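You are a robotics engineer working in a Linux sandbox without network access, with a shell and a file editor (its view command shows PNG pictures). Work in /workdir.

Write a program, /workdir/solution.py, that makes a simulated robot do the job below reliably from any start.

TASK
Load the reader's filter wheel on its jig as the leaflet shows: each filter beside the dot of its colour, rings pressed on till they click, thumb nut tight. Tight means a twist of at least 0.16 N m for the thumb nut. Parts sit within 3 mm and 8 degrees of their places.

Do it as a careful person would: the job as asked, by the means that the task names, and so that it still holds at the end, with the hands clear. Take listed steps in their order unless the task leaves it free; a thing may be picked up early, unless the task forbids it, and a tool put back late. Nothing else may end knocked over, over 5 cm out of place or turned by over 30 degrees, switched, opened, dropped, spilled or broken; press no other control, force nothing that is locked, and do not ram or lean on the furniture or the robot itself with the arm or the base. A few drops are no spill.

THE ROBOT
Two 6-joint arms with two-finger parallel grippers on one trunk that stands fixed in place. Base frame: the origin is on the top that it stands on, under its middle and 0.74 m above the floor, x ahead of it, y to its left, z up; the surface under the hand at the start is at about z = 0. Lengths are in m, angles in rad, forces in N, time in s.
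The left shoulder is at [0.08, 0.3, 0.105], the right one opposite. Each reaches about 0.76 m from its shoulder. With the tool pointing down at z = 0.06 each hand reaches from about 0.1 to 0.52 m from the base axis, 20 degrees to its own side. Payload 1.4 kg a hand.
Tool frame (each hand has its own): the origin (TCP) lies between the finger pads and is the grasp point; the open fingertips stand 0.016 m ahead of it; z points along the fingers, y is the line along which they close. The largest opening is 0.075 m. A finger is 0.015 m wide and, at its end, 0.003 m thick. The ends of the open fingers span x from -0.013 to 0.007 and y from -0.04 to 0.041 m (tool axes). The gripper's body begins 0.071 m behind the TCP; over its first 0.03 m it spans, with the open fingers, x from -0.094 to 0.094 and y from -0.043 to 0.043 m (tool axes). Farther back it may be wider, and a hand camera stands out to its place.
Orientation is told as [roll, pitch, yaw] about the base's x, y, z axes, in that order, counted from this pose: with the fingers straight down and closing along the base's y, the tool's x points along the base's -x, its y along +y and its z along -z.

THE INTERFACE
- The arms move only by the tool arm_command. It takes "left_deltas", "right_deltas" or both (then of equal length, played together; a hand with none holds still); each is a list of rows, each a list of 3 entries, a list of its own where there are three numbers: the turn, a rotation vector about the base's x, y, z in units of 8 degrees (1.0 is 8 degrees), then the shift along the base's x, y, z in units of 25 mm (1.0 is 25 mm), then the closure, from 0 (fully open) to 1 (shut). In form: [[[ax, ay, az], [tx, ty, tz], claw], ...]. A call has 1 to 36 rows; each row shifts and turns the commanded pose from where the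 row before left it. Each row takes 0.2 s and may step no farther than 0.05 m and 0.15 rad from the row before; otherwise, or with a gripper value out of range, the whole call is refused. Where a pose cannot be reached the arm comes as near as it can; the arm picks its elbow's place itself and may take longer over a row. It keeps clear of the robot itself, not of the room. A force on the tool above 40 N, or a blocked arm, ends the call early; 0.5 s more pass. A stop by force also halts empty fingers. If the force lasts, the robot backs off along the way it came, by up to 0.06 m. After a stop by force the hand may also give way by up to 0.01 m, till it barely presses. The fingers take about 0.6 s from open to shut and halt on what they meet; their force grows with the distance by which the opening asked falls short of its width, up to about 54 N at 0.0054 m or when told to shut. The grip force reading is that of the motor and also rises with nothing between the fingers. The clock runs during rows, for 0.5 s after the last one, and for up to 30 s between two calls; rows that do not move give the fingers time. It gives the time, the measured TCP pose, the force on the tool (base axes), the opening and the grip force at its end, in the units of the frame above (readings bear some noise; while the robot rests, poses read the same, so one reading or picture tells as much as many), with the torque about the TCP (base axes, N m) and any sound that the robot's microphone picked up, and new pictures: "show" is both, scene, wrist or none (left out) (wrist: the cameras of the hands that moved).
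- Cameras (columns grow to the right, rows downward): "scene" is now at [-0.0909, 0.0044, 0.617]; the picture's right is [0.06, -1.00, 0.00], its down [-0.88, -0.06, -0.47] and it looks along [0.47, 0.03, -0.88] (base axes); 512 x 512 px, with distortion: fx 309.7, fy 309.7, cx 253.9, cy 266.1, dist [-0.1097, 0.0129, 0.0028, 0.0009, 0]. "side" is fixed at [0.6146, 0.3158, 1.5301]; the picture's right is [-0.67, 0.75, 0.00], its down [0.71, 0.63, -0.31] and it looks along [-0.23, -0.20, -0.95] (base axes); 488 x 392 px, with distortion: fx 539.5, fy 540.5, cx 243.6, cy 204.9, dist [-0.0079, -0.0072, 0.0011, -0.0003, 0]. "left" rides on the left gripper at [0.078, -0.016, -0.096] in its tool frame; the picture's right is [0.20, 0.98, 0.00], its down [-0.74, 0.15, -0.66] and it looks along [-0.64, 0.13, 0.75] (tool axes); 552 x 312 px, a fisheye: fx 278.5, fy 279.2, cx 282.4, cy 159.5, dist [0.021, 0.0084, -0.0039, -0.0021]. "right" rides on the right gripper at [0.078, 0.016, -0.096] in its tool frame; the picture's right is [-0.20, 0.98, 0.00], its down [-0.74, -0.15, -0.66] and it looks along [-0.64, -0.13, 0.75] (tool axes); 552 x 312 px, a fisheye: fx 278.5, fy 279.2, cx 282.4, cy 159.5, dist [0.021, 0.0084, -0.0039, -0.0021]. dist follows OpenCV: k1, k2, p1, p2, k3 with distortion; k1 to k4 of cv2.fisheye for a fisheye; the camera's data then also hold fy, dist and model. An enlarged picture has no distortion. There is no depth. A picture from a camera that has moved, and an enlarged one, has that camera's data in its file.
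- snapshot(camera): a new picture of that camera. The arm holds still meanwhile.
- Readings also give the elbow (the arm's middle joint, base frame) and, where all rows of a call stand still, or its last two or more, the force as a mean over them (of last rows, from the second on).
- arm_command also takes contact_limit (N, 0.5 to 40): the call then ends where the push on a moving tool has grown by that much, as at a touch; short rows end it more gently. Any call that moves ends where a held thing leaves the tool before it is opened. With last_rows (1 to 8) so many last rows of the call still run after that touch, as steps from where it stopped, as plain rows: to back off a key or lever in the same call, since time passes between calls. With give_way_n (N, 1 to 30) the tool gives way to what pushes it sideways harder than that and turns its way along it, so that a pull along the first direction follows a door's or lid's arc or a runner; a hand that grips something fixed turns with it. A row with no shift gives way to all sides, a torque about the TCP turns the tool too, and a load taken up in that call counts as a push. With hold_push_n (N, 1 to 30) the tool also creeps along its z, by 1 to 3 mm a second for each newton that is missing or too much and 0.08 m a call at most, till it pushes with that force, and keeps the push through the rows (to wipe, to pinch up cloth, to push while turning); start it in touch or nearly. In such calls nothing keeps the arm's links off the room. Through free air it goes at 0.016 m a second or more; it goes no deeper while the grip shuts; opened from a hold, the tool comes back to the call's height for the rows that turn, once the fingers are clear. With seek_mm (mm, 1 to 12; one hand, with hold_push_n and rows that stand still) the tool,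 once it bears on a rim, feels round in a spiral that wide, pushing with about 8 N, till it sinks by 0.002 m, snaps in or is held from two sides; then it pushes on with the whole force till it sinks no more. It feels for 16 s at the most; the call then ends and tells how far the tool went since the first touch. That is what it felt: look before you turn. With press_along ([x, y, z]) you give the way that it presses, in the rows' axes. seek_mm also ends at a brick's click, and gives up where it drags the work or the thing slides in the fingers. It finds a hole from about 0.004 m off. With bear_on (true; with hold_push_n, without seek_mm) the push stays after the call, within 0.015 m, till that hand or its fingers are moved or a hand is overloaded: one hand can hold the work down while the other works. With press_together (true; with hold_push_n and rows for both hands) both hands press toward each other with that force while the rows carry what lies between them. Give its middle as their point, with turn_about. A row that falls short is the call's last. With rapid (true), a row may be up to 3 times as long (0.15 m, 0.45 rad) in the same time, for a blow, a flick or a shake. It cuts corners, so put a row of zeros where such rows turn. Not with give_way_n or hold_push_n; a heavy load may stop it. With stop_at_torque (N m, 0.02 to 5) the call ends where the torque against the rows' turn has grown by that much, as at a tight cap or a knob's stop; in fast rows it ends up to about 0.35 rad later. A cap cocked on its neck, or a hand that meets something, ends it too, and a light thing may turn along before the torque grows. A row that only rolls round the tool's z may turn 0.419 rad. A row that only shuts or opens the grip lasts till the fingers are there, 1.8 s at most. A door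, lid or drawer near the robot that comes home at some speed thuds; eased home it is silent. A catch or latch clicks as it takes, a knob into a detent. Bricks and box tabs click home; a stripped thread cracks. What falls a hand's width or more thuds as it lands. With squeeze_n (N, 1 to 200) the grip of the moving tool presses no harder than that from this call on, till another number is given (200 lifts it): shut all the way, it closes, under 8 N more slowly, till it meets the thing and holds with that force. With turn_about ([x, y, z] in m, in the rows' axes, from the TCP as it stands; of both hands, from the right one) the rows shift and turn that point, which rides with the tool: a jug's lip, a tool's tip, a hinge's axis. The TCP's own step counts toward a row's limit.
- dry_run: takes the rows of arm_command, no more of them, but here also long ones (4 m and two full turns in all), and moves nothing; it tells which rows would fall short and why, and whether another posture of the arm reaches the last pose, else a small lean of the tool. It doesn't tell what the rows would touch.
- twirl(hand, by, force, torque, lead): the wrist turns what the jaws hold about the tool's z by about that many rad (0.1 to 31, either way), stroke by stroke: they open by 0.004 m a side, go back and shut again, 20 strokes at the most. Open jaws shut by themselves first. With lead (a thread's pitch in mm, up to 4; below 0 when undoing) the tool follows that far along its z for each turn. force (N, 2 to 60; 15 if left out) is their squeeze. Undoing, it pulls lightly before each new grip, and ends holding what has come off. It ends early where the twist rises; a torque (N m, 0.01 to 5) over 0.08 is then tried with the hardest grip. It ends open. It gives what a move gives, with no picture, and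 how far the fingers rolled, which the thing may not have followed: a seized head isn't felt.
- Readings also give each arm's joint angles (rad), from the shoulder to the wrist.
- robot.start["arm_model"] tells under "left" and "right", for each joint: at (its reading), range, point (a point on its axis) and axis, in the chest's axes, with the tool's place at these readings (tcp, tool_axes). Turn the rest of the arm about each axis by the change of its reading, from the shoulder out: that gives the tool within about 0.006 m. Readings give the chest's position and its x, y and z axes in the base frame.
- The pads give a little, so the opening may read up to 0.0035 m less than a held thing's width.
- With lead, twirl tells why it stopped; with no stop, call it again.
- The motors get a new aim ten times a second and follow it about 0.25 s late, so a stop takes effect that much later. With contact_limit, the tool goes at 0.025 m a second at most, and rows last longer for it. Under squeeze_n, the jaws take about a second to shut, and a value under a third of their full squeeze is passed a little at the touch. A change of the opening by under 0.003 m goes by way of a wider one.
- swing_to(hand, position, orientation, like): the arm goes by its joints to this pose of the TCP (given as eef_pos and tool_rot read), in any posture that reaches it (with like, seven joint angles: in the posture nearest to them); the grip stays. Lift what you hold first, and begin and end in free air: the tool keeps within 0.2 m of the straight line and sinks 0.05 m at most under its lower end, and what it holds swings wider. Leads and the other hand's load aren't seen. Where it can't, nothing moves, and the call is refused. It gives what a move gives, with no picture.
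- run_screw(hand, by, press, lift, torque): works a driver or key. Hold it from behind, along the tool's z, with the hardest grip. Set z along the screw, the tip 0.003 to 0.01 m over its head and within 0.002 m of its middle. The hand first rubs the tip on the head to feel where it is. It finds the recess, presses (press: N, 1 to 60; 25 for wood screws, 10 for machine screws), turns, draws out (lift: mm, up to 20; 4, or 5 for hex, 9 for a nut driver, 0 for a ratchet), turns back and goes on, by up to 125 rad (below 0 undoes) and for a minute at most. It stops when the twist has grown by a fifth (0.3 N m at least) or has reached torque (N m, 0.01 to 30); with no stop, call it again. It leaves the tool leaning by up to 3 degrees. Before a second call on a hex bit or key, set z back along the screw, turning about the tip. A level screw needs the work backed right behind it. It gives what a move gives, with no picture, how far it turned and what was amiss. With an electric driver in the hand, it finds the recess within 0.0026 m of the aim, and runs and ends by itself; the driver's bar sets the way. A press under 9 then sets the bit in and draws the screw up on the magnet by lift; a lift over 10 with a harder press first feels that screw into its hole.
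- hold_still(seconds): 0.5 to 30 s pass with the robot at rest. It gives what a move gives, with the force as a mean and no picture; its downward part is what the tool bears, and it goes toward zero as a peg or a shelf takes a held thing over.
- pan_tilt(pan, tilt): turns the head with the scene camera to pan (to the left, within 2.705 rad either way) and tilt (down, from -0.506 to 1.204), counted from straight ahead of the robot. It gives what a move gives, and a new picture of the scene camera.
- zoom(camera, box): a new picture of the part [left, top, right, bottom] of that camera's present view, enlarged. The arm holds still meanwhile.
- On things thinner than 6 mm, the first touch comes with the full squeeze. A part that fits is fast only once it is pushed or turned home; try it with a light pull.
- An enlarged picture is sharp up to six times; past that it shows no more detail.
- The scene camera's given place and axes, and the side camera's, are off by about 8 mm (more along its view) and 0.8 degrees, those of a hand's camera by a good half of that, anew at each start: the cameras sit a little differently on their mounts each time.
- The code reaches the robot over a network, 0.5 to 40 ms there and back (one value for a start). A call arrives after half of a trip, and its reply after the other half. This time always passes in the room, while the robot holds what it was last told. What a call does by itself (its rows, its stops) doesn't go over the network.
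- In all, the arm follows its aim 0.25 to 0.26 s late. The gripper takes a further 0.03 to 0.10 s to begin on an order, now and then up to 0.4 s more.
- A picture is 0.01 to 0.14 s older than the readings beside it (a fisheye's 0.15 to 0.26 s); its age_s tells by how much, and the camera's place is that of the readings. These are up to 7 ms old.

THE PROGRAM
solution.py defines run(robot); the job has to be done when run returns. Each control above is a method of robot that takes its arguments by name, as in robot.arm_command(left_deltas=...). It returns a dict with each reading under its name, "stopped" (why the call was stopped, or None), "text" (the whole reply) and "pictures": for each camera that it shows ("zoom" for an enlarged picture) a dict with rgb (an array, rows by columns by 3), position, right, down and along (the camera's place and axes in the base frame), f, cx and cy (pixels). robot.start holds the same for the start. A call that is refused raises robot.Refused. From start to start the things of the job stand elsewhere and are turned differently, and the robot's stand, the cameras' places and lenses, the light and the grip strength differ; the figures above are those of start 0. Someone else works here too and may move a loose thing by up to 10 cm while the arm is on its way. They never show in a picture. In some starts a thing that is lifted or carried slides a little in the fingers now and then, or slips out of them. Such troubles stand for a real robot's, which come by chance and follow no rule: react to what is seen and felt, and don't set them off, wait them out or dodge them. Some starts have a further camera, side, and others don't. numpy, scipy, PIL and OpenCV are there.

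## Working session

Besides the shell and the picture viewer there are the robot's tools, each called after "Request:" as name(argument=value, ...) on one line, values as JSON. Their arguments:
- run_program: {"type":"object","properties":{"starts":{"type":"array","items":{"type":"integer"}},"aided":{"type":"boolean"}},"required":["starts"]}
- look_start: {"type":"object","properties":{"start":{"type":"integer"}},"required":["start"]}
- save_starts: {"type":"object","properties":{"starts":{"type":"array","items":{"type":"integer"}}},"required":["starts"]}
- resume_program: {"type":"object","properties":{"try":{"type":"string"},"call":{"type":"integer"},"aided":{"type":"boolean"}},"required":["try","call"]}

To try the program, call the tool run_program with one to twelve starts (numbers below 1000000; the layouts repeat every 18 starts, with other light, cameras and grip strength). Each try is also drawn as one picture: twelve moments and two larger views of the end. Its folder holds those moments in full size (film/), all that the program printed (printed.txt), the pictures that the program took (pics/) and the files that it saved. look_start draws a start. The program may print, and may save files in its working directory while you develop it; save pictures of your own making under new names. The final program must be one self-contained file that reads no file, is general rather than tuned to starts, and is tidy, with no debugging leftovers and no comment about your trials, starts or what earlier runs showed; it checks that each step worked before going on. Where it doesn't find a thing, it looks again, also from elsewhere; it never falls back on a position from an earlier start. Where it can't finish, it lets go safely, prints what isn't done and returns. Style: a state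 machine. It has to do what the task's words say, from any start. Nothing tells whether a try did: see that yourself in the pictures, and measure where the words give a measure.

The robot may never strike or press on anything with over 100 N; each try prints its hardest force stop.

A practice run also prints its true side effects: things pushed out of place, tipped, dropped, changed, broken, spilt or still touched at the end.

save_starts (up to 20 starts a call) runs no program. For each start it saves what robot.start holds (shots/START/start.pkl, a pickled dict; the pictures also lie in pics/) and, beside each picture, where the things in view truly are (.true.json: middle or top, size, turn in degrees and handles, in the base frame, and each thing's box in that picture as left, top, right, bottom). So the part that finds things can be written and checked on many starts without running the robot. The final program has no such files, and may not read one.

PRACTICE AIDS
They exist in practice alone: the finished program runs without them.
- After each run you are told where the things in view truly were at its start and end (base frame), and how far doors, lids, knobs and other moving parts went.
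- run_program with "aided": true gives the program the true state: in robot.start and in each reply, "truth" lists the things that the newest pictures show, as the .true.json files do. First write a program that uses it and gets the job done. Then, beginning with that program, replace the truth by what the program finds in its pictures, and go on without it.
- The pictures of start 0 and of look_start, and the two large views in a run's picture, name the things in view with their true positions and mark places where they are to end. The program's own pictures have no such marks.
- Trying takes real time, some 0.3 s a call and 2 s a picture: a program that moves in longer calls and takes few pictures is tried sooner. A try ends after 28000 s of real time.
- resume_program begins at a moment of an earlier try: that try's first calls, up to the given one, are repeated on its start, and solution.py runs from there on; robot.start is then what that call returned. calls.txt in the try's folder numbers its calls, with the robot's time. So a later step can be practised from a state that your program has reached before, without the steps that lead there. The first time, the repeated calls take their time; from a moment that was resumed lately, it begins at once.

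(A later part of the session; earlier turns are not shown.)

```bash
cd /workdir && grep -v "match" runs/019_start0/log.txt | cut -c1-200; grep "match nut" runs/019_start0/log.txt | cut -c1-150; ls runs/019_start0; cat runs/019_start0/printed.txt
```

```text
[375] t=714.8 left rows 9 {} at [379.67  27.55  96.7 ] yaw -40 lean 11.6 open 26.2 F [ 1.4 -0.9 -1.3] M [0.01, 0.02, -0.02]  
  OFF (True, True) [-0.03  0.46  0.  ] [ 0.43 -0.77 31.84] held [ 0.83  0.03 24.95]
[377] t=717.2 left rows 7 {} at [378.29  28.32  91.67] yaw -40 lean 11.8 open 26.2 F [ 2.3 -1.  -0.3] M [-0.01, 0.03, -0.03]  
  OFF (True, True) [ 0.18  0.14 -0.  ] [-1.06  0.34 27.38] held [ 0.83  0.03 24.95]
[379] t=719.6 left rows 7 {} at [379.29  28.33  92.56] yaw -40 lean 11.9 open 26.2 F [-2.9  1.3 -0.8] M [0.04, 0.01, 0.01]  
  OFF (True, True) [-0.02  0.18 -0.  ] [-0.08  0.48 28.46] held [ 0.83  0.03 24.95]
[381] t=721.6 left rows 5 {} at [379.84  28.43  83.85] yaw -40 lean 11.9 open 26.2 F [ 0.8 -1.3  0.4] M [-0.03, 0.05, -0.01]  
  OFF (True, True) [-0.02  0.25 -0.  ] [-0.17  0.   19.65] held [ 0.83  0.03 24.95]
[383] t=724.5 left rows 9 {} at [379.25  27.79  65.6 ] yaw -40 lean 11.8 open 26.2 F [ 1.2 -0.4 -0.5] M [0.01, 0.04, -0.01]  
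  OFF (True, True) [ 0.05  0.24 -0.  ] [-0.34  0.06  1.59] held [ 0.83  0.03 24.95]
[385] t=726.1 left rows 2 {} at [378.71  27.45  65.85] yaw -40 lean 11.8 open 34.2 F [ 0.1 -1.1  0.1] M [0.01, -0.01, 0.02]  
[386] t=727.9 left rows 6 {} at [379.06  27.31  96.74] yaw -40 lean 12.0 open 34.2 F [-1.6  2.5 -0.3] M [-0.03, -0.04, -0.01]  
sight True True
local [ 0.04  0.03 -0.14] 0.19049112053344514
left [-8. -4.  0.  4.  8. 12. 16. 20. 24. 28. 32. 36.]
[[-160.      1.04    1.19    1.38    1.92     inf     inf     inf     inf     inf     inf     inf     inf]
 [-150.      0.98    1.18    1.46    1.87     inf     inf     inf     inf     inf     inf     inf     inf]
 [-140.      1.32    1.44    1.59    1.82     inf     inf     inf     inf     inf     inf     inf     inf]
 [-130.       inf    1.81    1.77    1.78    1.83     inf     inf     inf     inf     inf     inf     inf]
 [-120.       inf     inf     inf    1.75    1.57    1.42    1.3     1.21    1.14    1.1     1.08    1.09]
 [-110.       inf     inf     inf    1.74    1.34    1.04    0.83    0.68    0.6     0.56    0.56    0.56]
 [-100.       inf     inf     inf    1.72    1.14    0.76    0.56    0.51    0.51    0.51    0.51    0.51]
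 [ -90.       inf     inf     inf     inf    0.98    0.58    0.47    0.47    0.47    0.47    0.47    0.47]
 [ -80.       inf     inf     inf     inf    0.84    0.46    0.42    0.42    0.42    0.43    0.43    0.43]
 [ -70.       inf     inf     inf     inf    0.73    0.38    0.38    0.38    0.38    0.38    0.38    0.38]
 [ -60.       inf     inf     inf     inf    0.64    0.34    0.34    0.34    0.34    0.34    0.34    0.34]
 [ -50.       inf     inf     inf     inf    0.57    0.29    0.29    0.29    0.29    0.29    0.29    0.29]
 [ -40.       inf     inf     inf     inf    0.52    0.25    0.25    0.25    0.25    0.25    0.25    0.25]
 [ -30.       inf     inf     inf     inf    0.58    0.3     0.3     0.3     0.3     0.3     0.3     0.3 ]
 [ -20.       inf     inf     inf     inf    0.65    0.34    0.34    0.34    0.34    0.34    0.34    0.34]
 [ -10.       inf     inf     inf     inf    0.74    0.39    0.38    0.38    0.38    0.38    0.38    0.39]
 [   0.       inf     inf     inf     inf    0.86    0.47    0.43    0.43    0.43    0.43    0.43    0.43]
 [  10.       inf     inf     inf     inf    1.      0.6     0.47    0.47    0.47    0.47    0.47    0.47]
 [  20.       inf     inf     inf    1.72    1.17    0.8     0.59    0.52    0.52    0.52    0.52    0.52]
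 [  30.       inf     inf     inf    1.74    1.37    1.09    0.88    0.73    0.64    0.58    0.56    0.56]
 [  40.       inf     inf     inf    1.76    1.6     1.48    1.39    1.33    1.28    1.27    1.28    1.32]
 [  50.      1.78    1.75    1.74    1.79    1.86     inf     inf     inf     inf     inf     inf     inf]
 [  60.      1.26    1.39    1.57    1.83     inf     inf     inf     inf     inf     inf     inf     inf]
 [  70.      0.95    1.15    1.44    1.88     inf     inf     inf     inf     inf     inf     inf     inf]
 [  80.      1.99     inf     inf     inf     inf     inf     inf     inf     inf     inf     inf     inf]]
right [-8. -4.  0.  4.  8. 12. 16. 20. 24. 28. 32. 36.]
[[-30.      inf    inf    inf    inf    inf    inf    inf    inf    inf    inf    inf   1.79]
 [-20.      inf    inf    inf    inf    inf    inf    inf    inf   1.26   0.89   0.66   0.55]
 [-10.      inf    inf    inf    inf    inf    inf   1.7    0.97   0.59   0.49   0.49   0.49]
 [  0.      inf    inf    inf    inf    inf    inf   1.12   0.55   0.45   0.45   0.45   0.45]
 [ 10.      inf    inf    inf    inf    inf    inf   0.75   0.41   0.41   0.41   0.41   0.41]
 [ 20.      inf    inf    inf    inf    inf   1.57   0.53   0.36   0.36   0.36   0.36   0.36]
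 [ 30.      inf    inf    inf    inf    inf   1.38   0.4    0.32   0.32   0.32   0.32   0.32]
 [ 40.      inf    inf    inf    inf    inf   1.26   0.33   0.27   0.27   0.27   0.27   0.27]
 [ 50.      inf    inf    inf    inf    inf   1.26   0.33   0.27   0.27   0.27   0.27   0.27]
 [ 60.      inf    inf    inf    inf    inf   1.4    0.41   0.32   0.32   0.32   0.32   0.32]
 [ 70.      inf    inf    inf    inf    inf    inf   0.54   0.36   0.36   0.36   0.36   0.36]
 [ 80.      inf    inf    inf    inf    inf    inf   0.78   0.41   0.4    0.4    0.4    0.4 ]
 [ 90.      inf    inf    inf    inf    inf    inf   1.17   0.58   0.45   0.45   0.45   0.45]
 [100.      inf    inf    inf    inf    inf    inf    inf   1.04   0.63   0.49   0.49   0.49]
 [110.      inf    inf    inf    inf    inf    inf    inf    inf   1.4    1.     0.74   0.59]]
PICK nut left [  0.  24. -20. -10.]
[388] t=732.8 left rows 16 {} at [468.33 162.71  98.68] yaw -20 lean 24.0 open 43.1 F [1.3 0.4 0.2] M [0.05, 0.04, 0.03]  
True
[390] t=735.8 left rows 11 {} at [468.32 163.4   57.33] yaw -20 lean 23.9 open 43.1 F [-2.6  0.5 -0.6] M [0.0, 0.02, 0.02]  
True
[392] t=738.3 left rows 6 {} at [468.62 163.12  29.37] yaw -20 lean 23.8 open 43.1 F [ 0.2 -0.1  1.4] M [-0.03, 0.04, -0.03]  
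grip err [-0.14 -0.18  0.  ] [ 0.43  0.05 -0.6 ]
[393] t=739.4 left rows 2 {} at [468.3  162.73  28.65] yaw -20 lean 23.8 open 28.1 F [-2.3  0.5  0.6] M [-0.02, 0.02, 0.01]  
held [ 5.7   0.66 28.67]
[394] t=741.2 left rows 6 {} at [466.95 162.14  54.96] yaw -20 lean 23.5 open 28.1 F [ 0.4  0.2 -2.7] M [-0.01, -0.02, -0.03]  
True
held [ 5.53  0.02 28.14] lean 0.2217260087188471
[396] t=746.5 left rows 21 {} at [376.41  25.36 105.21] yaw -10 lean 23.1 open 28.1 F [-0.9  1.7 -1.7] M [-0.04, 0.0, -0.02]  
  OFF (True, True) [-0.19 -0.33  0.  ] [ 0.15 -1.16 19.96] held [ 5.54  0.01 28.14]
[398] t=749.0 left rows 8 {} at [376.69  26.22  93.95] yaw -10 lean 23.2 open 28.1 F [ 2.  -0.7 -1.4] M [-0.02, 0.0, 0.0]  
  OFF (True, True) [ 0.07 -0.19  0.  ] [-0.33  0.09  9.02] held [ 5.53  0.01 28.14]
[401] t=750.7 left rows 4 {} at [376.85  26.8   91.74] yaw -10 lean 23.5 open 28.1 F [ 2.8 -1.3  3.9] M [0.34, 0.09, 0.0]  
  OFF (True, True) [ 0.04 -0.58  0.  ] [0.06 0.33 7.28] held [ 5.54  0.01 28.14]
[404] t=752.9 left rows 6 {'hold_push_n': 3, 'press_along': [0, 0, -1]} at [376.6   26.23  92.43] yaw -10 lean 23.6 open 28.1 F [-0.1 -0.8  1.4] M [0.03, -0.05, 0.04]  
  OFF (True, True) [ 0.14 -0.61  0.  ] [-0.25  0.21  7.7 ] held [ 5.54  0.01 28.14]
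  [389] match nut share 0.66 n 85 at [473.87 160.4   -0.25] d [-0.07  0.21  0.07] [-0.62 -0.93 -0.35] rest [-0.03 -0.01  0.01]
  [391] match nut share 0.64 n 85 at [474.67 160.93   0.58] d [-0.11 -0.35  0.57] [ 0.18 -0.3   0.48] rest [ 0.02 -0.   -0.  ]
  [391] match nut share 0.63 n 84 at [474.83 160.89   0.48] d [-0.22 -0.54  0.1 ] [ 0.34 -0.34  0.37] rest [ 0.01 -0.   -0.  ]
  [395] match nut share 0.49 n 40 at [472.5  160.16  27.15] d [-0.16 -0.88 -0.1 ] [-0.29  0.11  0.76] rest [-0.  0.  0.]
  [395] match nut share 0.52 n 42 at [472.48 160.16  27.16] d [-0.19 -0.88 -0.07] [-0.31  0.11  0.76] rest [-0.  0.  0.]
  [397] match nut share 0.96 n 75 at [383.52  24.89  76.68] d [ 0.36 -0.41 -0.28] [ 0.68 -0.04 -0.47] rest [ 0.03  0.01 -0.02]
  [399] match nut share 0.92 n 71 at [383.03  24.98  65.41] d [-0.44 -0.2   0.27] [ 0.4  -0.21 -0.49] rest [-0.   -0.01  0.  ]
  [402] match nut share 0.94 n 73 at [382.87  25.61  63.49] d [ 0.11 -0.85 -0.17] [-0.03 -0.13 -0.24] rest [-0.01 -0.    0.01]
  [405] match nut share 0.96 n 75 at [382.57  25.1   64.23] d [ 0.03 -0.7  -0.1 ] [-0.13 -0.11 -0.19] rest [-0.01 -0.    0.01]
calls.pkl
calls.txt
ck387.pkl
ck399.pkl
ck406.pkl
film
film.png
log.txt
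ov
pics
printed.txt
solution.py
```

```bash
cd /workdir && wc -l src/* ex.py hooks.py && cat src/a_geom.py src/b_shapes.py
```

```text
  101 src/a_geom.py
  175 src/b_shapes.py
  231 src/c_vision.py
   73 src/d_belief.py
  218 src/e_arm.py
  176 src/f_bench.py
  103 src/g_plan.py
   66 ex.py
   85 hooks.py
 1228 total
from dataclasses import dataclass

import cv2
import numpy as np
from scipy.spatial.transform import Rotation

MM = 1e-3
DEG = np.pi / 180
UP = np.array([0.0, 0.0, 1.0])
TOOL_DOWN = np.diag([-1.0, 1.0, -1.0])


# ---------------------------------------------------------------- poses (4 x 4 matrices)

def rot(vector):
    return cv2.Rodrigues(np.asarray(vector, float).reshape(3, 1))[0]


def rotvec(matrix):
    return Rotation.from_matrix(matrix[:3, :3]).as_rotvec()


def pose(position=(0, 0, 0), rotation=None):
    out = np.eye(4)
    out[:3, 3] = position
    if rotation is not None:
        out[:3, :3] = rotation
    return out


def upright(position, yaw=0.0):
    return pose(position, rot(UP * yaw))


def inv(frame):
    return pose(-frame[:3, :3].T @ frame[:3, 3], frame[:3, :3].T)


def apply(frame, points):
    return np.asarray(points, float) @ frame[:3, :3].T + frame[:3, 3]


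def nudged(frame, step):
    """The frame turned by step[:3] about its own origin and shifted by step[3:]."""
    return pose(frame[:3, 3] + step[3:], rot(step[:3]) @ frame[:3, :3])


def difference(frame, origin):
    """The step that nudges origin onto frame."""
    return np.r_[rotvec(frame[:3, :3] @ origin[:3, :3].T), frame[:3, 3] - origin[:3, 3]]


def yaw_of(frame):
    return np.arctan2(frame[1, 0], frame[0, 0])


def lean_of(frame):
    return np.arccos(np.clip(frame[2, 2], -1, 1))


def wrap(angle):
    return (angle + np.pi) % (2 * np.pi) - np.pi


def heading(angle):
    return np.array([np.cos(angle), np.sin(angle), 0.0])


def norm(vector):
    return float(np.linalg.norm(vector))


def tool_rotation(yaw, tilt):
    """Fingers down and closing level, then leaning by tilt so that they point along yaw."""
    return rot(UP * yaw) @ rot([0, -tilt, 0]) @ TOOL_DOWN


def skew(vector):
    x, y, z = vector
    return np.array([[0, -z, y], [z, 0, -x], [-y, x, 0]])


def carried(lever):
    """Maps a step (turn, shift) about one point to the same step about a point lever away."""
    out = np.eye(6)
    out[3:, :3] = -skew(lever)
    return out


def turned(rotation):
    """Maps a step (turn, shift) from a frame's own axes to the axes that it is given in."""
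    return np.kron(np.eye(2), rotation[:3, :3])


def spread(turn_deg, shift_mm):
    """Standard deviations of a step (turn, shift)."""
    return np.r_[np.broadcast_to(turn_deg, 3) * DEG, np.broadcast_to(shift_mm, 3) * MM]


def raised(frame, height):
    return pose(frame[:3, 3] + UP * height, frame[:3, :3])
# ---------------------------------------------------------------- what the things look like

class Shape:
    """Edges to look for and tubes that hide them, in a thing's own frame. Sizes are given in mm."""

    def __init__(self):
        self.points, self.tangents = np.zeros((0, 3)), np.zeros((0, 3))
        self.walls, self.tubes = [], []

    def _add(self, points, tangents):
        self.points = np.vstack([self.points, points * MM])
        self.tangents = np.vstack([self.tangents, tangents])
        return self

    def circle(self, radius, z, count, at=(0, 0)):
        angle = (np.arange(count) + 0.5) * 2 * np.pi / count
        cos, sin = np.cos(angle), np.sin(angle)
        return self._add(np.c_[at[0] + radius * cos, at[1] + radius * sin, z + 0 * cos], np.c_[-sin, cos, 0 * cos])

    def line(self, start, end, count):
        way = np.subtract(end, start)
        return self._add(start + np.linspace(0.12, 0.88, count)[:, None] * way, np.tile(way / norm(way), (count, 1)))

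    def triangle(self, tip, base, half_width, z):
        corners = [(tip, 0, z), (base, half_width, z), (base, -half_width, z)]
        for index in range(3):
            self.line(corners[index], corners[index - 1], 7)
        return self

    def wall(self, radius, low, high):
        """A round wall about the axis, of which the two side lines are seen."""
        self.walls.append((radius * MM, np.linspace(low, high, 10)[1:-1] * MM))
        return self

    def tube(self, inner, outer, low, high, at=(0, 0)):
        self.tubes.append(np.array([*at, inner, outer, low, high]) * MM)
        return self

    def hides(self, points, eye, margin=-0.2 * MM):
        """Which of the points the tubes, grown by margin, hide from the eye."""
        rays, hidden = eye - points, np.zeros(len(points), bool)
        for x, y, inner, outer, low, high in self.tubes:
            ends = (np.array([[low - margin], [high + margin]]) - points[:, 2]) / rays[:, 2]
            first, last = np.maximum(ends.min(0), 0), np.minimum(ends.max(0), 1)
            start, flat = points[:, :2] - (x, y), rays[:, :2]
            middle = np.clip(-(start * flat).sum(1) / (flat * flat).sum(1), first, last)
            near, one, two = (np.linalg.norm(start + t[:, None] * flat, axis=1) for t in (middle, first, last))
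            hidden |= (last > first) & (near < outer + margin) & (np.maximum(one, two) > inner - margin * (inner > 0))
        return hidden

    def outline(self, eye):
        """The edge points that the eye sees, and the edges' directions there."""
        points, tangents = [self.points], [self.tangents]
        for radius, heights in self.walls:
            opening = np.arccos(min(radius / np.hypot(eye[0], eye[1]), 1))
            for side in (-1, 1):
                points.append(radius * heading(np.arctan2(eye[1], eye[0]) + side * opening) + heights[:, None] * UP)
                tangents.append(np.tile(UP, (len(heights), 1)))
        points, tangents = np.vstack(points), np.vstack(tangents)
        seen = ~self.hides(points, eye)
        return points[seen], tangents[seen]


POCKET_ANGLES = (30 + 60 * np.arange(6)) * DEG
POCKET_RADIUS = 52 * MM
DOT_RADIUS = 26.5 * MM


def jig_shape():
    shape = Shape().circle(64, 14, 110).triangle(68.8, 79.6, 6.4, 8).wall(4, 40, 62).circle(2.9, 64.2, 12)
    corners = [(80, 90, 7.3), (80, -90, 7.3), (-80, -90, 7.3), (-80, 90, 7.3)]
    for index, (x, y, _) in enumerate(corners):
        shape.line(corners[index], corners[index - 1], 30)
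        shape.circle(1.7, 10.4, 8, at=(68.8 * np.sign(x), 78.4 * np.sign(y)))
    return shape.tube(0, 64, 0, 14).tube(0, 7, 0, 37).tube(0, 4, 0, 63)


def wheel_shape():
    shape = Shape().circle(72.3, 8, 110).circle(72.3, 0, 110).circle(14, 25.6, 32).circle(7.35, 25.6, 16)
    shape.triangle(71.1, 60, 6.1, 8).tube(7.35, 14, 0, 25.6).tube(69, 72.3, 0, 8).tube(7.35, 38, 0, 8)
    for angle in POCKET_ANGLES:
        at = heading(angle)[:2] * POCKET_RADIUS / MM
        shape.circle(5.2, 8, 16, at=heading(angle)[:2] * DOT_RADIUS / MM)
        shape.circle(15.55, 10.85, 24, at).circle(13.8, 10.85, 24, at).circle(9.9, 0.2, 20, at)
        shape.tube(13.8, 27, 0, 8, at).tube(13.8, 15.55, 0, 10.85, at).tube(9.9, 15.55, 0.2, 3, at)
    return shape


def filter_shape():
    shape = Shape().circle(12.4, 16.7, 64).circle(12.5, 0.8, 64).circle(9.5, 17, 48)
    return shape.wall(12.5, 1, 16.6).tube(0, 12.4, 0.8, 16.7)


def ring_shape():
    shape = Shape().circle(19.5, 15, 80).circle(19.5, 0.5, 80).circle(10.5, 15, 56)
    return shape.wall(19.5, 0.5, 15).tube(10.5, 19.5, 12.5, 15).tube(16, 19.5, 0.5, 15)


def cover_shape():
    shape = Shape().circle(71, 3.3, 120).circle(14, 16.9, 48).circle(4.25, 17, 20).circle(14, 3.3, 48)
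    return shape.wall(14, 3.3, 17).tube(4.25, 14, 0, 16.9)


def nut_shape():
    shape = Shape().circle(14.8, 22.6, 64).circle(14.8, 10.8, 64).circle(10.5, 0.4, 40)
    return shape.wall(14.8, 10.8, 22.6).tube(0, 14.8, 10.8, 22.6).tube(0, 10.5, 0.4, 11)


def fingers_shape(opening):
    """The outline of the two fingers as the hand's camera sees it."""
    shape = Shape()
    edges = [((5.5, 3.1, 14.5), (5.3, 7.2, -8), 16), ((-9.2, 0, 13.3), (-30, 0, -14.4), 20),
             ((5.5, 0.8, 16), (5.5, 2.4, 16), 4), ((3.5, 0, 16), (-2.5, 0, 16), 5)]
    for side in (-1, 1):
        for start, end, count in edges:
            shape.line(*[np.array([x, side * (opening / MM / 2 + y), z]) for x, y, z in (start, end)], count)
    return shape


# A finger's sections from the tip back, in mm: z, lowest x, highest x, thickness.
FINGER_SECTIONS = [(16, -7.5, 5.5, 3), (-12, -28.5, 6, 8.5), (-35, -50, 7, 22), (-56, -88, 8, 35)]


def finger_pieces(opening):
    """The corners of the convex pieces that the fingers are made of, in the tool frame."""
    return [np.array([(x * MM, side * (opening / 2 + y * MM), z * MM)
                      for z, low, high, thickness in pair for x in (low, high) for y in (0, thickness)])
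            for side in (-1, 1) for pair in zip(FINGER_SECTIONS, FINGER_SECTIONS[1:])]


def hand_points(opening):
    """Points on the fingers, the gripper's body and its camera, in the tool frame."""
    sections, points = np.array(FINGER_SECTIONS)[::-1], []
    for z in (16, 11, 5, -3, -12, -22, -33, -44, -56):
        low, high, thickness = (np.interp(z, sections[:, 0], sections[:, column]) for column in (1, 2, 3))
        points += [(x, side * (opening / MM / 2 + y), z) for x in np.linspace(low, high, int((high - low) / 7) + 2)
                   for y in (0, thickness) for side in (-1, 1)]
    points += [(x, y, z) for x in np.linspace(-94, 94, 11) for y in np.linspace(-43, 43, 5) for z in (-71, -110)]
    return np.array(points) * MM


@dataclass(frozen=True, eq=False)
class Kind:
    name: str
    shape: Shape
    bulk: tuple                 # (radius, height) of the upright cylinders that it fills, the widest first
    face: tuple                 # (height, radius) of the circles by which it is spotted
    bite: float = 0.0           # how far down from its top the fingertips reach
    mark: tuple = None          # (x, z, +1 if light or -1 if dark) of the triangle that gives its direction
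    least_share: float = 0.45   # of its outline that has to show for it to count as seen

    @property
    def radius(self):
        return self.bulk[0][0]

    @property
    def height(self):
        return self.bulk[-1][1]

    @property
    def width(self):
        """Across the place where the fingers take it."""
        return 2 * self.bulk[-1][0]


JIG = Kind("jig", jig_shape(), ((0.064, 0.0143), (0.007, 0.037), (0.004, 0.064)), ((0.0143, 0.064),),
           mark=(0.076, 0.008, -1))
WHEEL = Kind("wheel", wheel_shape(), ((0.073, 0.0105), (0.014, 0.026)), ((0.006, 0.073),), 0.012, (0.064, 0.008, 1))
FILTER = Kind("filter", filter_shape(), ((0.0125, 0.017),), ((0.017, 0.01245), (0.017, 0.0091)), 0.0075)
RING = Kind("ring", ring_shape(), ((0.0195, 0.015),), ((0.015, 0.01945), (0.015, 0.01025)), 0.010)
COVER = Kind("cover", cover_shape(), ((0.071, 0.003), (0.014, 0.017)), ((0.002, 0.0705), (0.017, 0.0139)), 0.011)
NUT = Kind("nut", nut_shape(), ((0.015, 0.024),), ((0.023, 0.0146),), 0.012, least_share=0.36)

HUES = {"red": 4, "orange": 26, "yellow": 47, "green": 137, "blue": 216, "purple": 264}
BRASS_HUE, TURQUOISE_HUE = 42, 187
```

```bash
cd /workdir && cat src/c_vision.py src/d_belief.py
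```

```text
# ---------------------------------------------------------------- finding edges in pictures

class View:
    """An enlarged, distortion-free picture and the camera that took it."""

    def __init__(self, picture, camera):
        self.camera = camera
        self.image = cv2.GaussianBlur(picture["rgb"].astype(np.float32), (0, 0), 0.8)
        self.size = np.array(self.image.shape[1::-1])
        self.f, self.centre = picture["f"], np.array([picture["cx"], picture["cy"]])
        self.covered = np.zeros(self.image.shape[:2], np.uint8)
        self.pose = camera.pose()

    def pixels(self, points):
        local = apply(inv(self.pose), points)
        return self.f * local[..., :2] / np.maximum(local[..., 2:], 1e-3) + self.centre

    def motion(self, points, origin):
        """How the points' pixels move with a step (turn, shift) about origin: n x 2 x 6."""
        local = apply(inv(self.pose), points)
        depth = local[:, 2, None, None]
        slope = np.concatenate([np.tile(np.eye(2), (len(local), 1, 1)), -local[:, :2, None] / depth], axis=2)
        shift = self.f / depth * slope @ self.pose[:3, :3].T
        return np.concatenate([np.cross((points - origin)[:, None], shift), shift], axis=2)

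    def cover(self, corners):
        """Marks the convex body with these corners as standing in the way."""
        hull = cv2.convexHull(np.clip(self.pixels(corners), -9000, 9000).astype(np.int32))
        cv2.fillConvexPoly(self.covered, hull, 1)
        cv2.polylines(self.covered, [hull], True, 1, int(self.f / 70) + 4)

    def shows(self, pixels):
        column, row = np.clip(pixels, 0, self.size - 1).astype(int).T
        return ((pixels > 3) & (pixels < self.size - 4)).all(axis=1) & (self.covered[row, column] == 0)

    def sample(self, pixels):
        pixels = pixels.astype(np.float32)
        return cv2.remap(self.image, pixels[..., 0], pixels[..., 1], cv2.INTER_CUBIC, borderMode=cv2.BORDER_REPLICATE)

    def colour(self, points):
        """The median colour (red, green, blue) at the points, or None if they don't show."""
        pixels = self.pixels(points)
        pixels = pixels[self.shows(pixels)]
        return np.median(self.sample(pixels[None])[0], axis=0) if len(pixels) else None

    def edges_across(self, pixels, normals, reach):
        """The distance along each normal to the likeliest edge within reach, and its contrast."""
        steps = np.arange(-reach - 1, reach + 1.01, 0.5)
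        lines = pixels[:, None] + steps[:, None] * normals[:, None]
        along = normals[:, None, ::-1] * (-1.5, 1.5)
        profile = (self.sample(lines - along) + self.sample(lines) + self.sample(lines + along)) / 3
        slope = np.linalg.norm(profile[:, 2:] - profile[:, :-2], axis=2)
        before, middle, after = slope[:, :-2], slope[:, 1:-1], slope[:, 2:]
        peaks = middle * (middle >= after) * (middle > before) * np.exp(-0.5 * (steps[2:-2] / reach) ** 2)
        best = np.arange(len(pixels)), peaks.argmax(axis=1)
        bend = np.minimum(before[best] - 2 * middle[best] + after[best], -1e-6)
        offset = steps[2:-2][best[1]] + np.clip(0.25 * (before[best] - after[best]) / bend, -0.5, 0.5)
        return offset, middle[best] * (peaks[best] > 0)


def edge_directions(image, faint):
    """Twice the edges' direction as a complex number for each pixel, of length near 1 on a clear edge."""
    across, down = cv2.Sobel(image, -1, 1, 0), cv2.Sobel(image, -1, 0, 1)
    xx, yy, xy = (across * across).sum(2), (down * down).sum(2), (across * down).sum(2)
    return ((xx - yy + 2j * xy) / (xx + yy + faint ** 2)).astype(np.complex64)


def hue_and_saturation(colour):
    hue, saturation, _ = cv2.cvtColor(np.float32([[colour]]) / 255, cv2.COLOR_RGB2HSV)[0, 0]
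    return hue, saturation


def hue_gap(one, two):
    return abs((one - two + 180) % 360 - 180)


@dataclass
class Match:
    pose: np.ndarray            # the best pose by the picture and the guess
    rest: np.ndarray            # the further step to the best pose by the picture alone
    noise: np.ndarray           # the covariance of the latter
    share: float                # of the edge points in view, those that lie on an edge
    count: int                  # how many those are


class Matcher:
    """Fits a shape's edges to a view, starting from a guessed pose and the guess's covariance."""

    COARSE = 4

    def __init__(self, view, shape, guess, doubt, hidden=None):
        self.view, self.shape, self.guess, self.doubt, self.hidden = view, shape, guess, doubt, hidden

    def outline(self, frame, clipped=True):
        """Pixels, normals and pixel motion of the edge points that should show."""
        view = self.view
        points, tangents = self.shape.outline(apply(inv(frame), view.pose[:3, 3]))
        points, tangents = apply(frame, points), tangents @ frame[:3, :3].T
        keep = view.shows(view.pixels(points)) if clipped else np.ones(len(points), bool)
        if self.hidden is not None:
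            keep &= ~self.hidden(points)
        points, tangents = points[keep], tangents[keep]
        motion = view.motion(points, frame[:3, 3])
        along = np.einsum("nij,nj->ni", motion[:, :, 3:], tangents)
        normals = along[:, ::-1] * (-1, 1) / np.linalg.norm(along, axis=1, keepdims=True)
        return view.pixels(points), normals, motion

    def variants(self):
        """The guess, bent in the two ways that its doubt changes the outline most, shifts aside."""
        _, normals, motion = self.outline(self.guess)
        if len(normals) < 12:
            return []
        root = np.linalg.cholesky(self.doubt)
        effect = np.einsum("ni,nij->nj", normals, motion) @ root
        effect -= normals @ np.linalg.lstsq(normals, effect, rcond=None)[0]
        _, sizes, ways = np.linalg.svd(effect / np.sqrt(len(normals)), full_matrices=False)
        counts = np.minimum((2.5 * sizes[:2] / 5 + 0.4).astype(int), (4, 2))
        amounts = [np.linspace(-2.5, 2.5, 2 * count + 3)[1:-1] for count in counts]
        return [nudged(self.guess, root @ (a * ways[0] + b * ways[1])) for a in amounts[0] for b in amounts[1]]

    def candidates(self):
        """Poses near the guess whose outline lies best on the picture's edges, the best first."""
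        view, step = self.view, self.COARSE
        small = cv2.resize(view.image, None, fx=1 / step, fy=1 / step, interpolation=cv2.INTER_AREA)
        field = edge_directions(cv2.GaussianBlur(small, (0, 0), 0.7), 50) * (view.covered[::step, ::step] == 0)
        found = []
        for frame in self.variants():
            pixels, normals, motion = self.outline(frame)
            if len(pixels) < 12:
                continue
            middle = motion.mean(axis=0)
            scatter = middle @ self.doubt @ middle.T + np.eye(2)
            reach = int(min(3.5 * np.sqrt(scatter.diagonal().max()), 220) / step) + 1
            padded = np.pad(field, reach)
            score = np.zeros((2 * reach + 1,) * 2, np.float32)
            for (column, row), turn in zip((pixels / step).astype(int), (normals @ (1, -1j)) ** 2):
                score += (padded[row:row + len(score), column:column + len(score)] * np.complex64(turn)).real
            shifts = np.stack(np.meshgrid(*[np.arange(-reach, reach + 1) * step] * 2), axis=-1)
            score = score / len(pixels) - 0.006 * (shifts @ np.linalg.inv(scatter) * shifts).sum(-1)
            best = np.unravel_index(score.argmax(), score.shape)
            found.append((score[best], nudged(frame, self.doubt @ middle.T @ np.linalg.solve(scatter, shifts[best]))))
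        return [frame for _, frame in sorted(found, key=lambda entry: -entry[0])[:3]] + [self.guess]

    def refine(self, frame):
        stiffness = np.linalg.inv(self.doubt)
        for reach in (9, 6, 4, 3, 2, 2):
            pixels, normals, motion = self.outline(frame)
            if len(pixels) < 12:
                return None
            offset, contrast = self.view.edges_across(pixels, normals, reach)
            effect = np.einsum("ni,nij->nj", normals, motion)
            trust = np.clip((contrast - 1) / 8, 0, 1) * min(1, 60 / len(pixels))
            away, step = difference(frame, self.guess), np.zeros(6)
            for scale in np.array([0.6, 0.35, 0.25, 0.25]) * reach:
                weight = trust / (1 + ((offset - effect @ step) / scale) ** 2) ** 2 / max(0.4, scale / 2) ** 2
                information, pull = effect.T @ (effect * weight[:, None]), effect.T @ (weight * offset)
                step = np.linalg.solve(information + stiffness, pull - stiffness @ away)
            frame = nudged(frame, step)
        noise = np.linalg.inv(information + np.diag(spread(30, 200) ** -2.0))
        on_edge = (np.abs(offset - effect @ step) < 1) & (contrast > 2.5)
        return frame, noise, noise @ (pull - information @ step), on_edge

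    def best(self):
        fits = [fit for fit in map(self.refine, self.candidates()) if fit is not None]
        if not fits:
            return None
        frame, noise, rest, on_edge = max(fits, key=lambda fit: fit[3].mean())
        return Match(frame, rest, noise, on_edge.mean(), int(on_edge.sum()))


# ---------------------------------------------------------------- spotting things on the table

def spots(view, kind, middle, reach):
    """The places within reach of middle where the kind's circles show, the clearest first."""
    cell = 2 * MM if kind.radius > 0.05 else MM
    ticks = np.arange(-reach, reach, cell)
    grid = np.stack(np.meshgrid(middle[0] + ticks, middle[1] + ticks), axis=-1)
    blur = 0.4 * cell * view.f / norm(view.pose[:3, 3] - [*middle[:2], 0])
    image = cv2.GaussianBlur(view.image, (0, 0), blur)
    score = 0
    for height, radius in kind.face:
        pixels = view.pixels(np.dstack([grid, np.full(grid.shape[:2], height)])).astype(np.float32)
        from_above = cv2.remap(image, pixels[..., 0], pixels[..., 1], cv2.INTER_LINEAR, borderMode=cv2.BORDER_REPLICATE)
        field = edge_directions(from_above, 35) * view.shows(pixels.reshape(-1, 2)).reshape(grid.shape[:2])
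        span = np.arange(-int(radius / cell) - 2, int(radius / cell) + 3)
        place = span + 1j * span[:, None]
        band = np.exp(-0.5 * ((np.abs(place) - radius / cell) / 0.6) ** 2)
        kernel = band / band.sum() * np.exp(2j * np.angle(place)) / len(kind.face)
        for part in (np.real, np.imag):
            score = score + cv2.filter2D(part(field).copy(), -1, part(kernel), borderType=cv2.BORDER_CONSTANT)
    peaks = (score == cv2.dilate(score, np.ones((21, 21)))) & (score > 0.3)
    return grid[peaks][np.argsort(-score[peaks])][:16]


def direction(view, kind, place):
    """The yaw of a marked thing at place: its edges give it up to symmetry, its triangle decides."""
    x, z, sign = kind.mark
    yaws = np.arange(0, 360, 2) * DEG
    fit = np.zeros(len(yaws))
    for index, yaw in enumerate(yaws):
        frame = upright([*place, 0], yaw)
        pixels, normals, _ = Matcher(view, kind.shape, frame, None).outline(frame)
        if len(pixels):
            fit[index] = np.minimum(view.edges_across(pixels, normals, 2)[1], 10).mean()
    light = view.sample(view.pixels([[[*place, z] + x * heading(yaw) for yaw in yaws]]))[0].min(axis=1)
    fit = (fit - fit.min()) / (np.ptp(fit) + 1e-9)
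    return yaws[np.argmax(fit + np.clip(sign * (light - np.median(light)) / 60, -1, 1))]


def ring_of_points(frame, radius, height):
    return apply(frame, [radius * heading(angle) + UP * height for angle in np.arange(24) * 15 * DEG])


def colour_name(view, kind, frame):
    """The colour of a filter at frame, "" for another kind that looks right, None for what does not."""
    radius, height = {FILTER: (0.006, 0.016), RING: (0.015, 0.015), NUT: (0.007, 0.024),
                      COVER: (0.009, 0.017), WHEEL: (0.035, 0.008), JIG: (0.045, 0.0143)}[kind]
    colour = view.colour(ring_of_points(frame, radius, height))
    if colour is None:
        return None
    hue, saturation = hue_and_saturation(colour)
    if kind is FILTER:
        name = min(HUES, key=lambda name: hue_gap(hue, HUES[name]))
        least = 0.28 if name in ("green", "purple") else 0.47
        return name if saturation > least and hue_gap(hue, HUES[name]) < 25 else None
    around = view.colour(ring_of_points(frame, kind.radius + 0.012, 0))
    lightness = colour.mean() / (around.mean() if around is not None else 110)
    right = {RING: saturation < 0.25 and lightness > 0.95, JIG: saturation < 0.25 and lightness > 0.7,
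             WHEEL: lightness < 0.7, NUT: saturation > 0.45 and hue_gap(hue, BRASS_HUE) < 14,
             COVER: saturation > 0.22 and hue_gap(hue, TURQUOISE_HUE) < 16}[kind]
    return "" if right else None
# ---------------------------------------------------------------- the estimate of where everything is

class Belief:
    """One Gaussian over the errors of the arms, the cameras and the things (a Kalman filter)."""

    def __init__(self):
        self.mean, self.cov = np.zeros(0), np.zeros((0, 0))

    def add(self, sigma):
        block = slice(len(self.mean), len(self.mean) + len(sigma))
        self.mean, self.cov = np.pad(self.mean, (0, len(sigma))), np.pad(self.cov, (0, len(sigma)))
        self.fade(block, 0, sigma)
        return block

    def fade(self, block, kept, sigma):
        """Keeps only the share kept of what is known of the block; the rest is as unsure as sigma."""
        self.mean[block] *= kept
        self.cov[block] *= kept
        self.cov[:, block] *= kept
        self.widen(block, sigma * np.sqrt(1 - kept ** 2))

    def widen(self, block, sigma):
        self.cov[block, block] += np.diag(sigma ** 2)

    def surprise(self, effect, miss, noise):
        return miss @ np.linalg.solve(effect @ self.cov @ effect.T + noise, miss)

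    def update(self, effect, miss, noise):
        shared = effect @ self.cov
        gain = np.linalg.solve(shared @ effect.T + noise, shared).T
        self.mean += gain @ miss
        self.cov -= gain @ shared
        self.cov = (self.cov + self.cov.T) / 2


class Body:
    """Something with an uncertain pose on its parent: a camera, a part, the jig."""

    def __init__(self, belief, parent, anchor, sigma):
        self.belief, self.parent, self.anchor = belief, parent, anchor
        self.block = belief.add(sigma)

    def attach(self, parent, anchor, sigma):
        self.parent, self.anchor = parent, anchor
        self.belief.fade(self.block, 0, sigma)

    def local(self):
        return nudged(self.anchor, self.belief.mean[self.block])

    def base(self):
        return np.eye(4) if self.parent is None else self.parent.pose()

    def pose(self):
        return self.base() @ self.local()

    def place(self):
        return self.pose()[:3, 3]

    def effect(self, point):
        """How the belief's errors move this body, as a step (turn, shift) about point."""
        out = np.zeros((6, len(self.belief.mean))) if self.parent is None else self.parent.effect(point)
        out[:, self.block] = carried(point - self.place()) @ turned(self.base())
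        return out


class Thing(Body):
    def __init__(self, belief, kind, colour, anchor, sigma):
        super().__init__(belief, None, anchor, sigma)
        self.kind, self.colour = kind, colour

    @property
    def name(self):
        return f"{self.colour} {self.kind.name}".strip()
```

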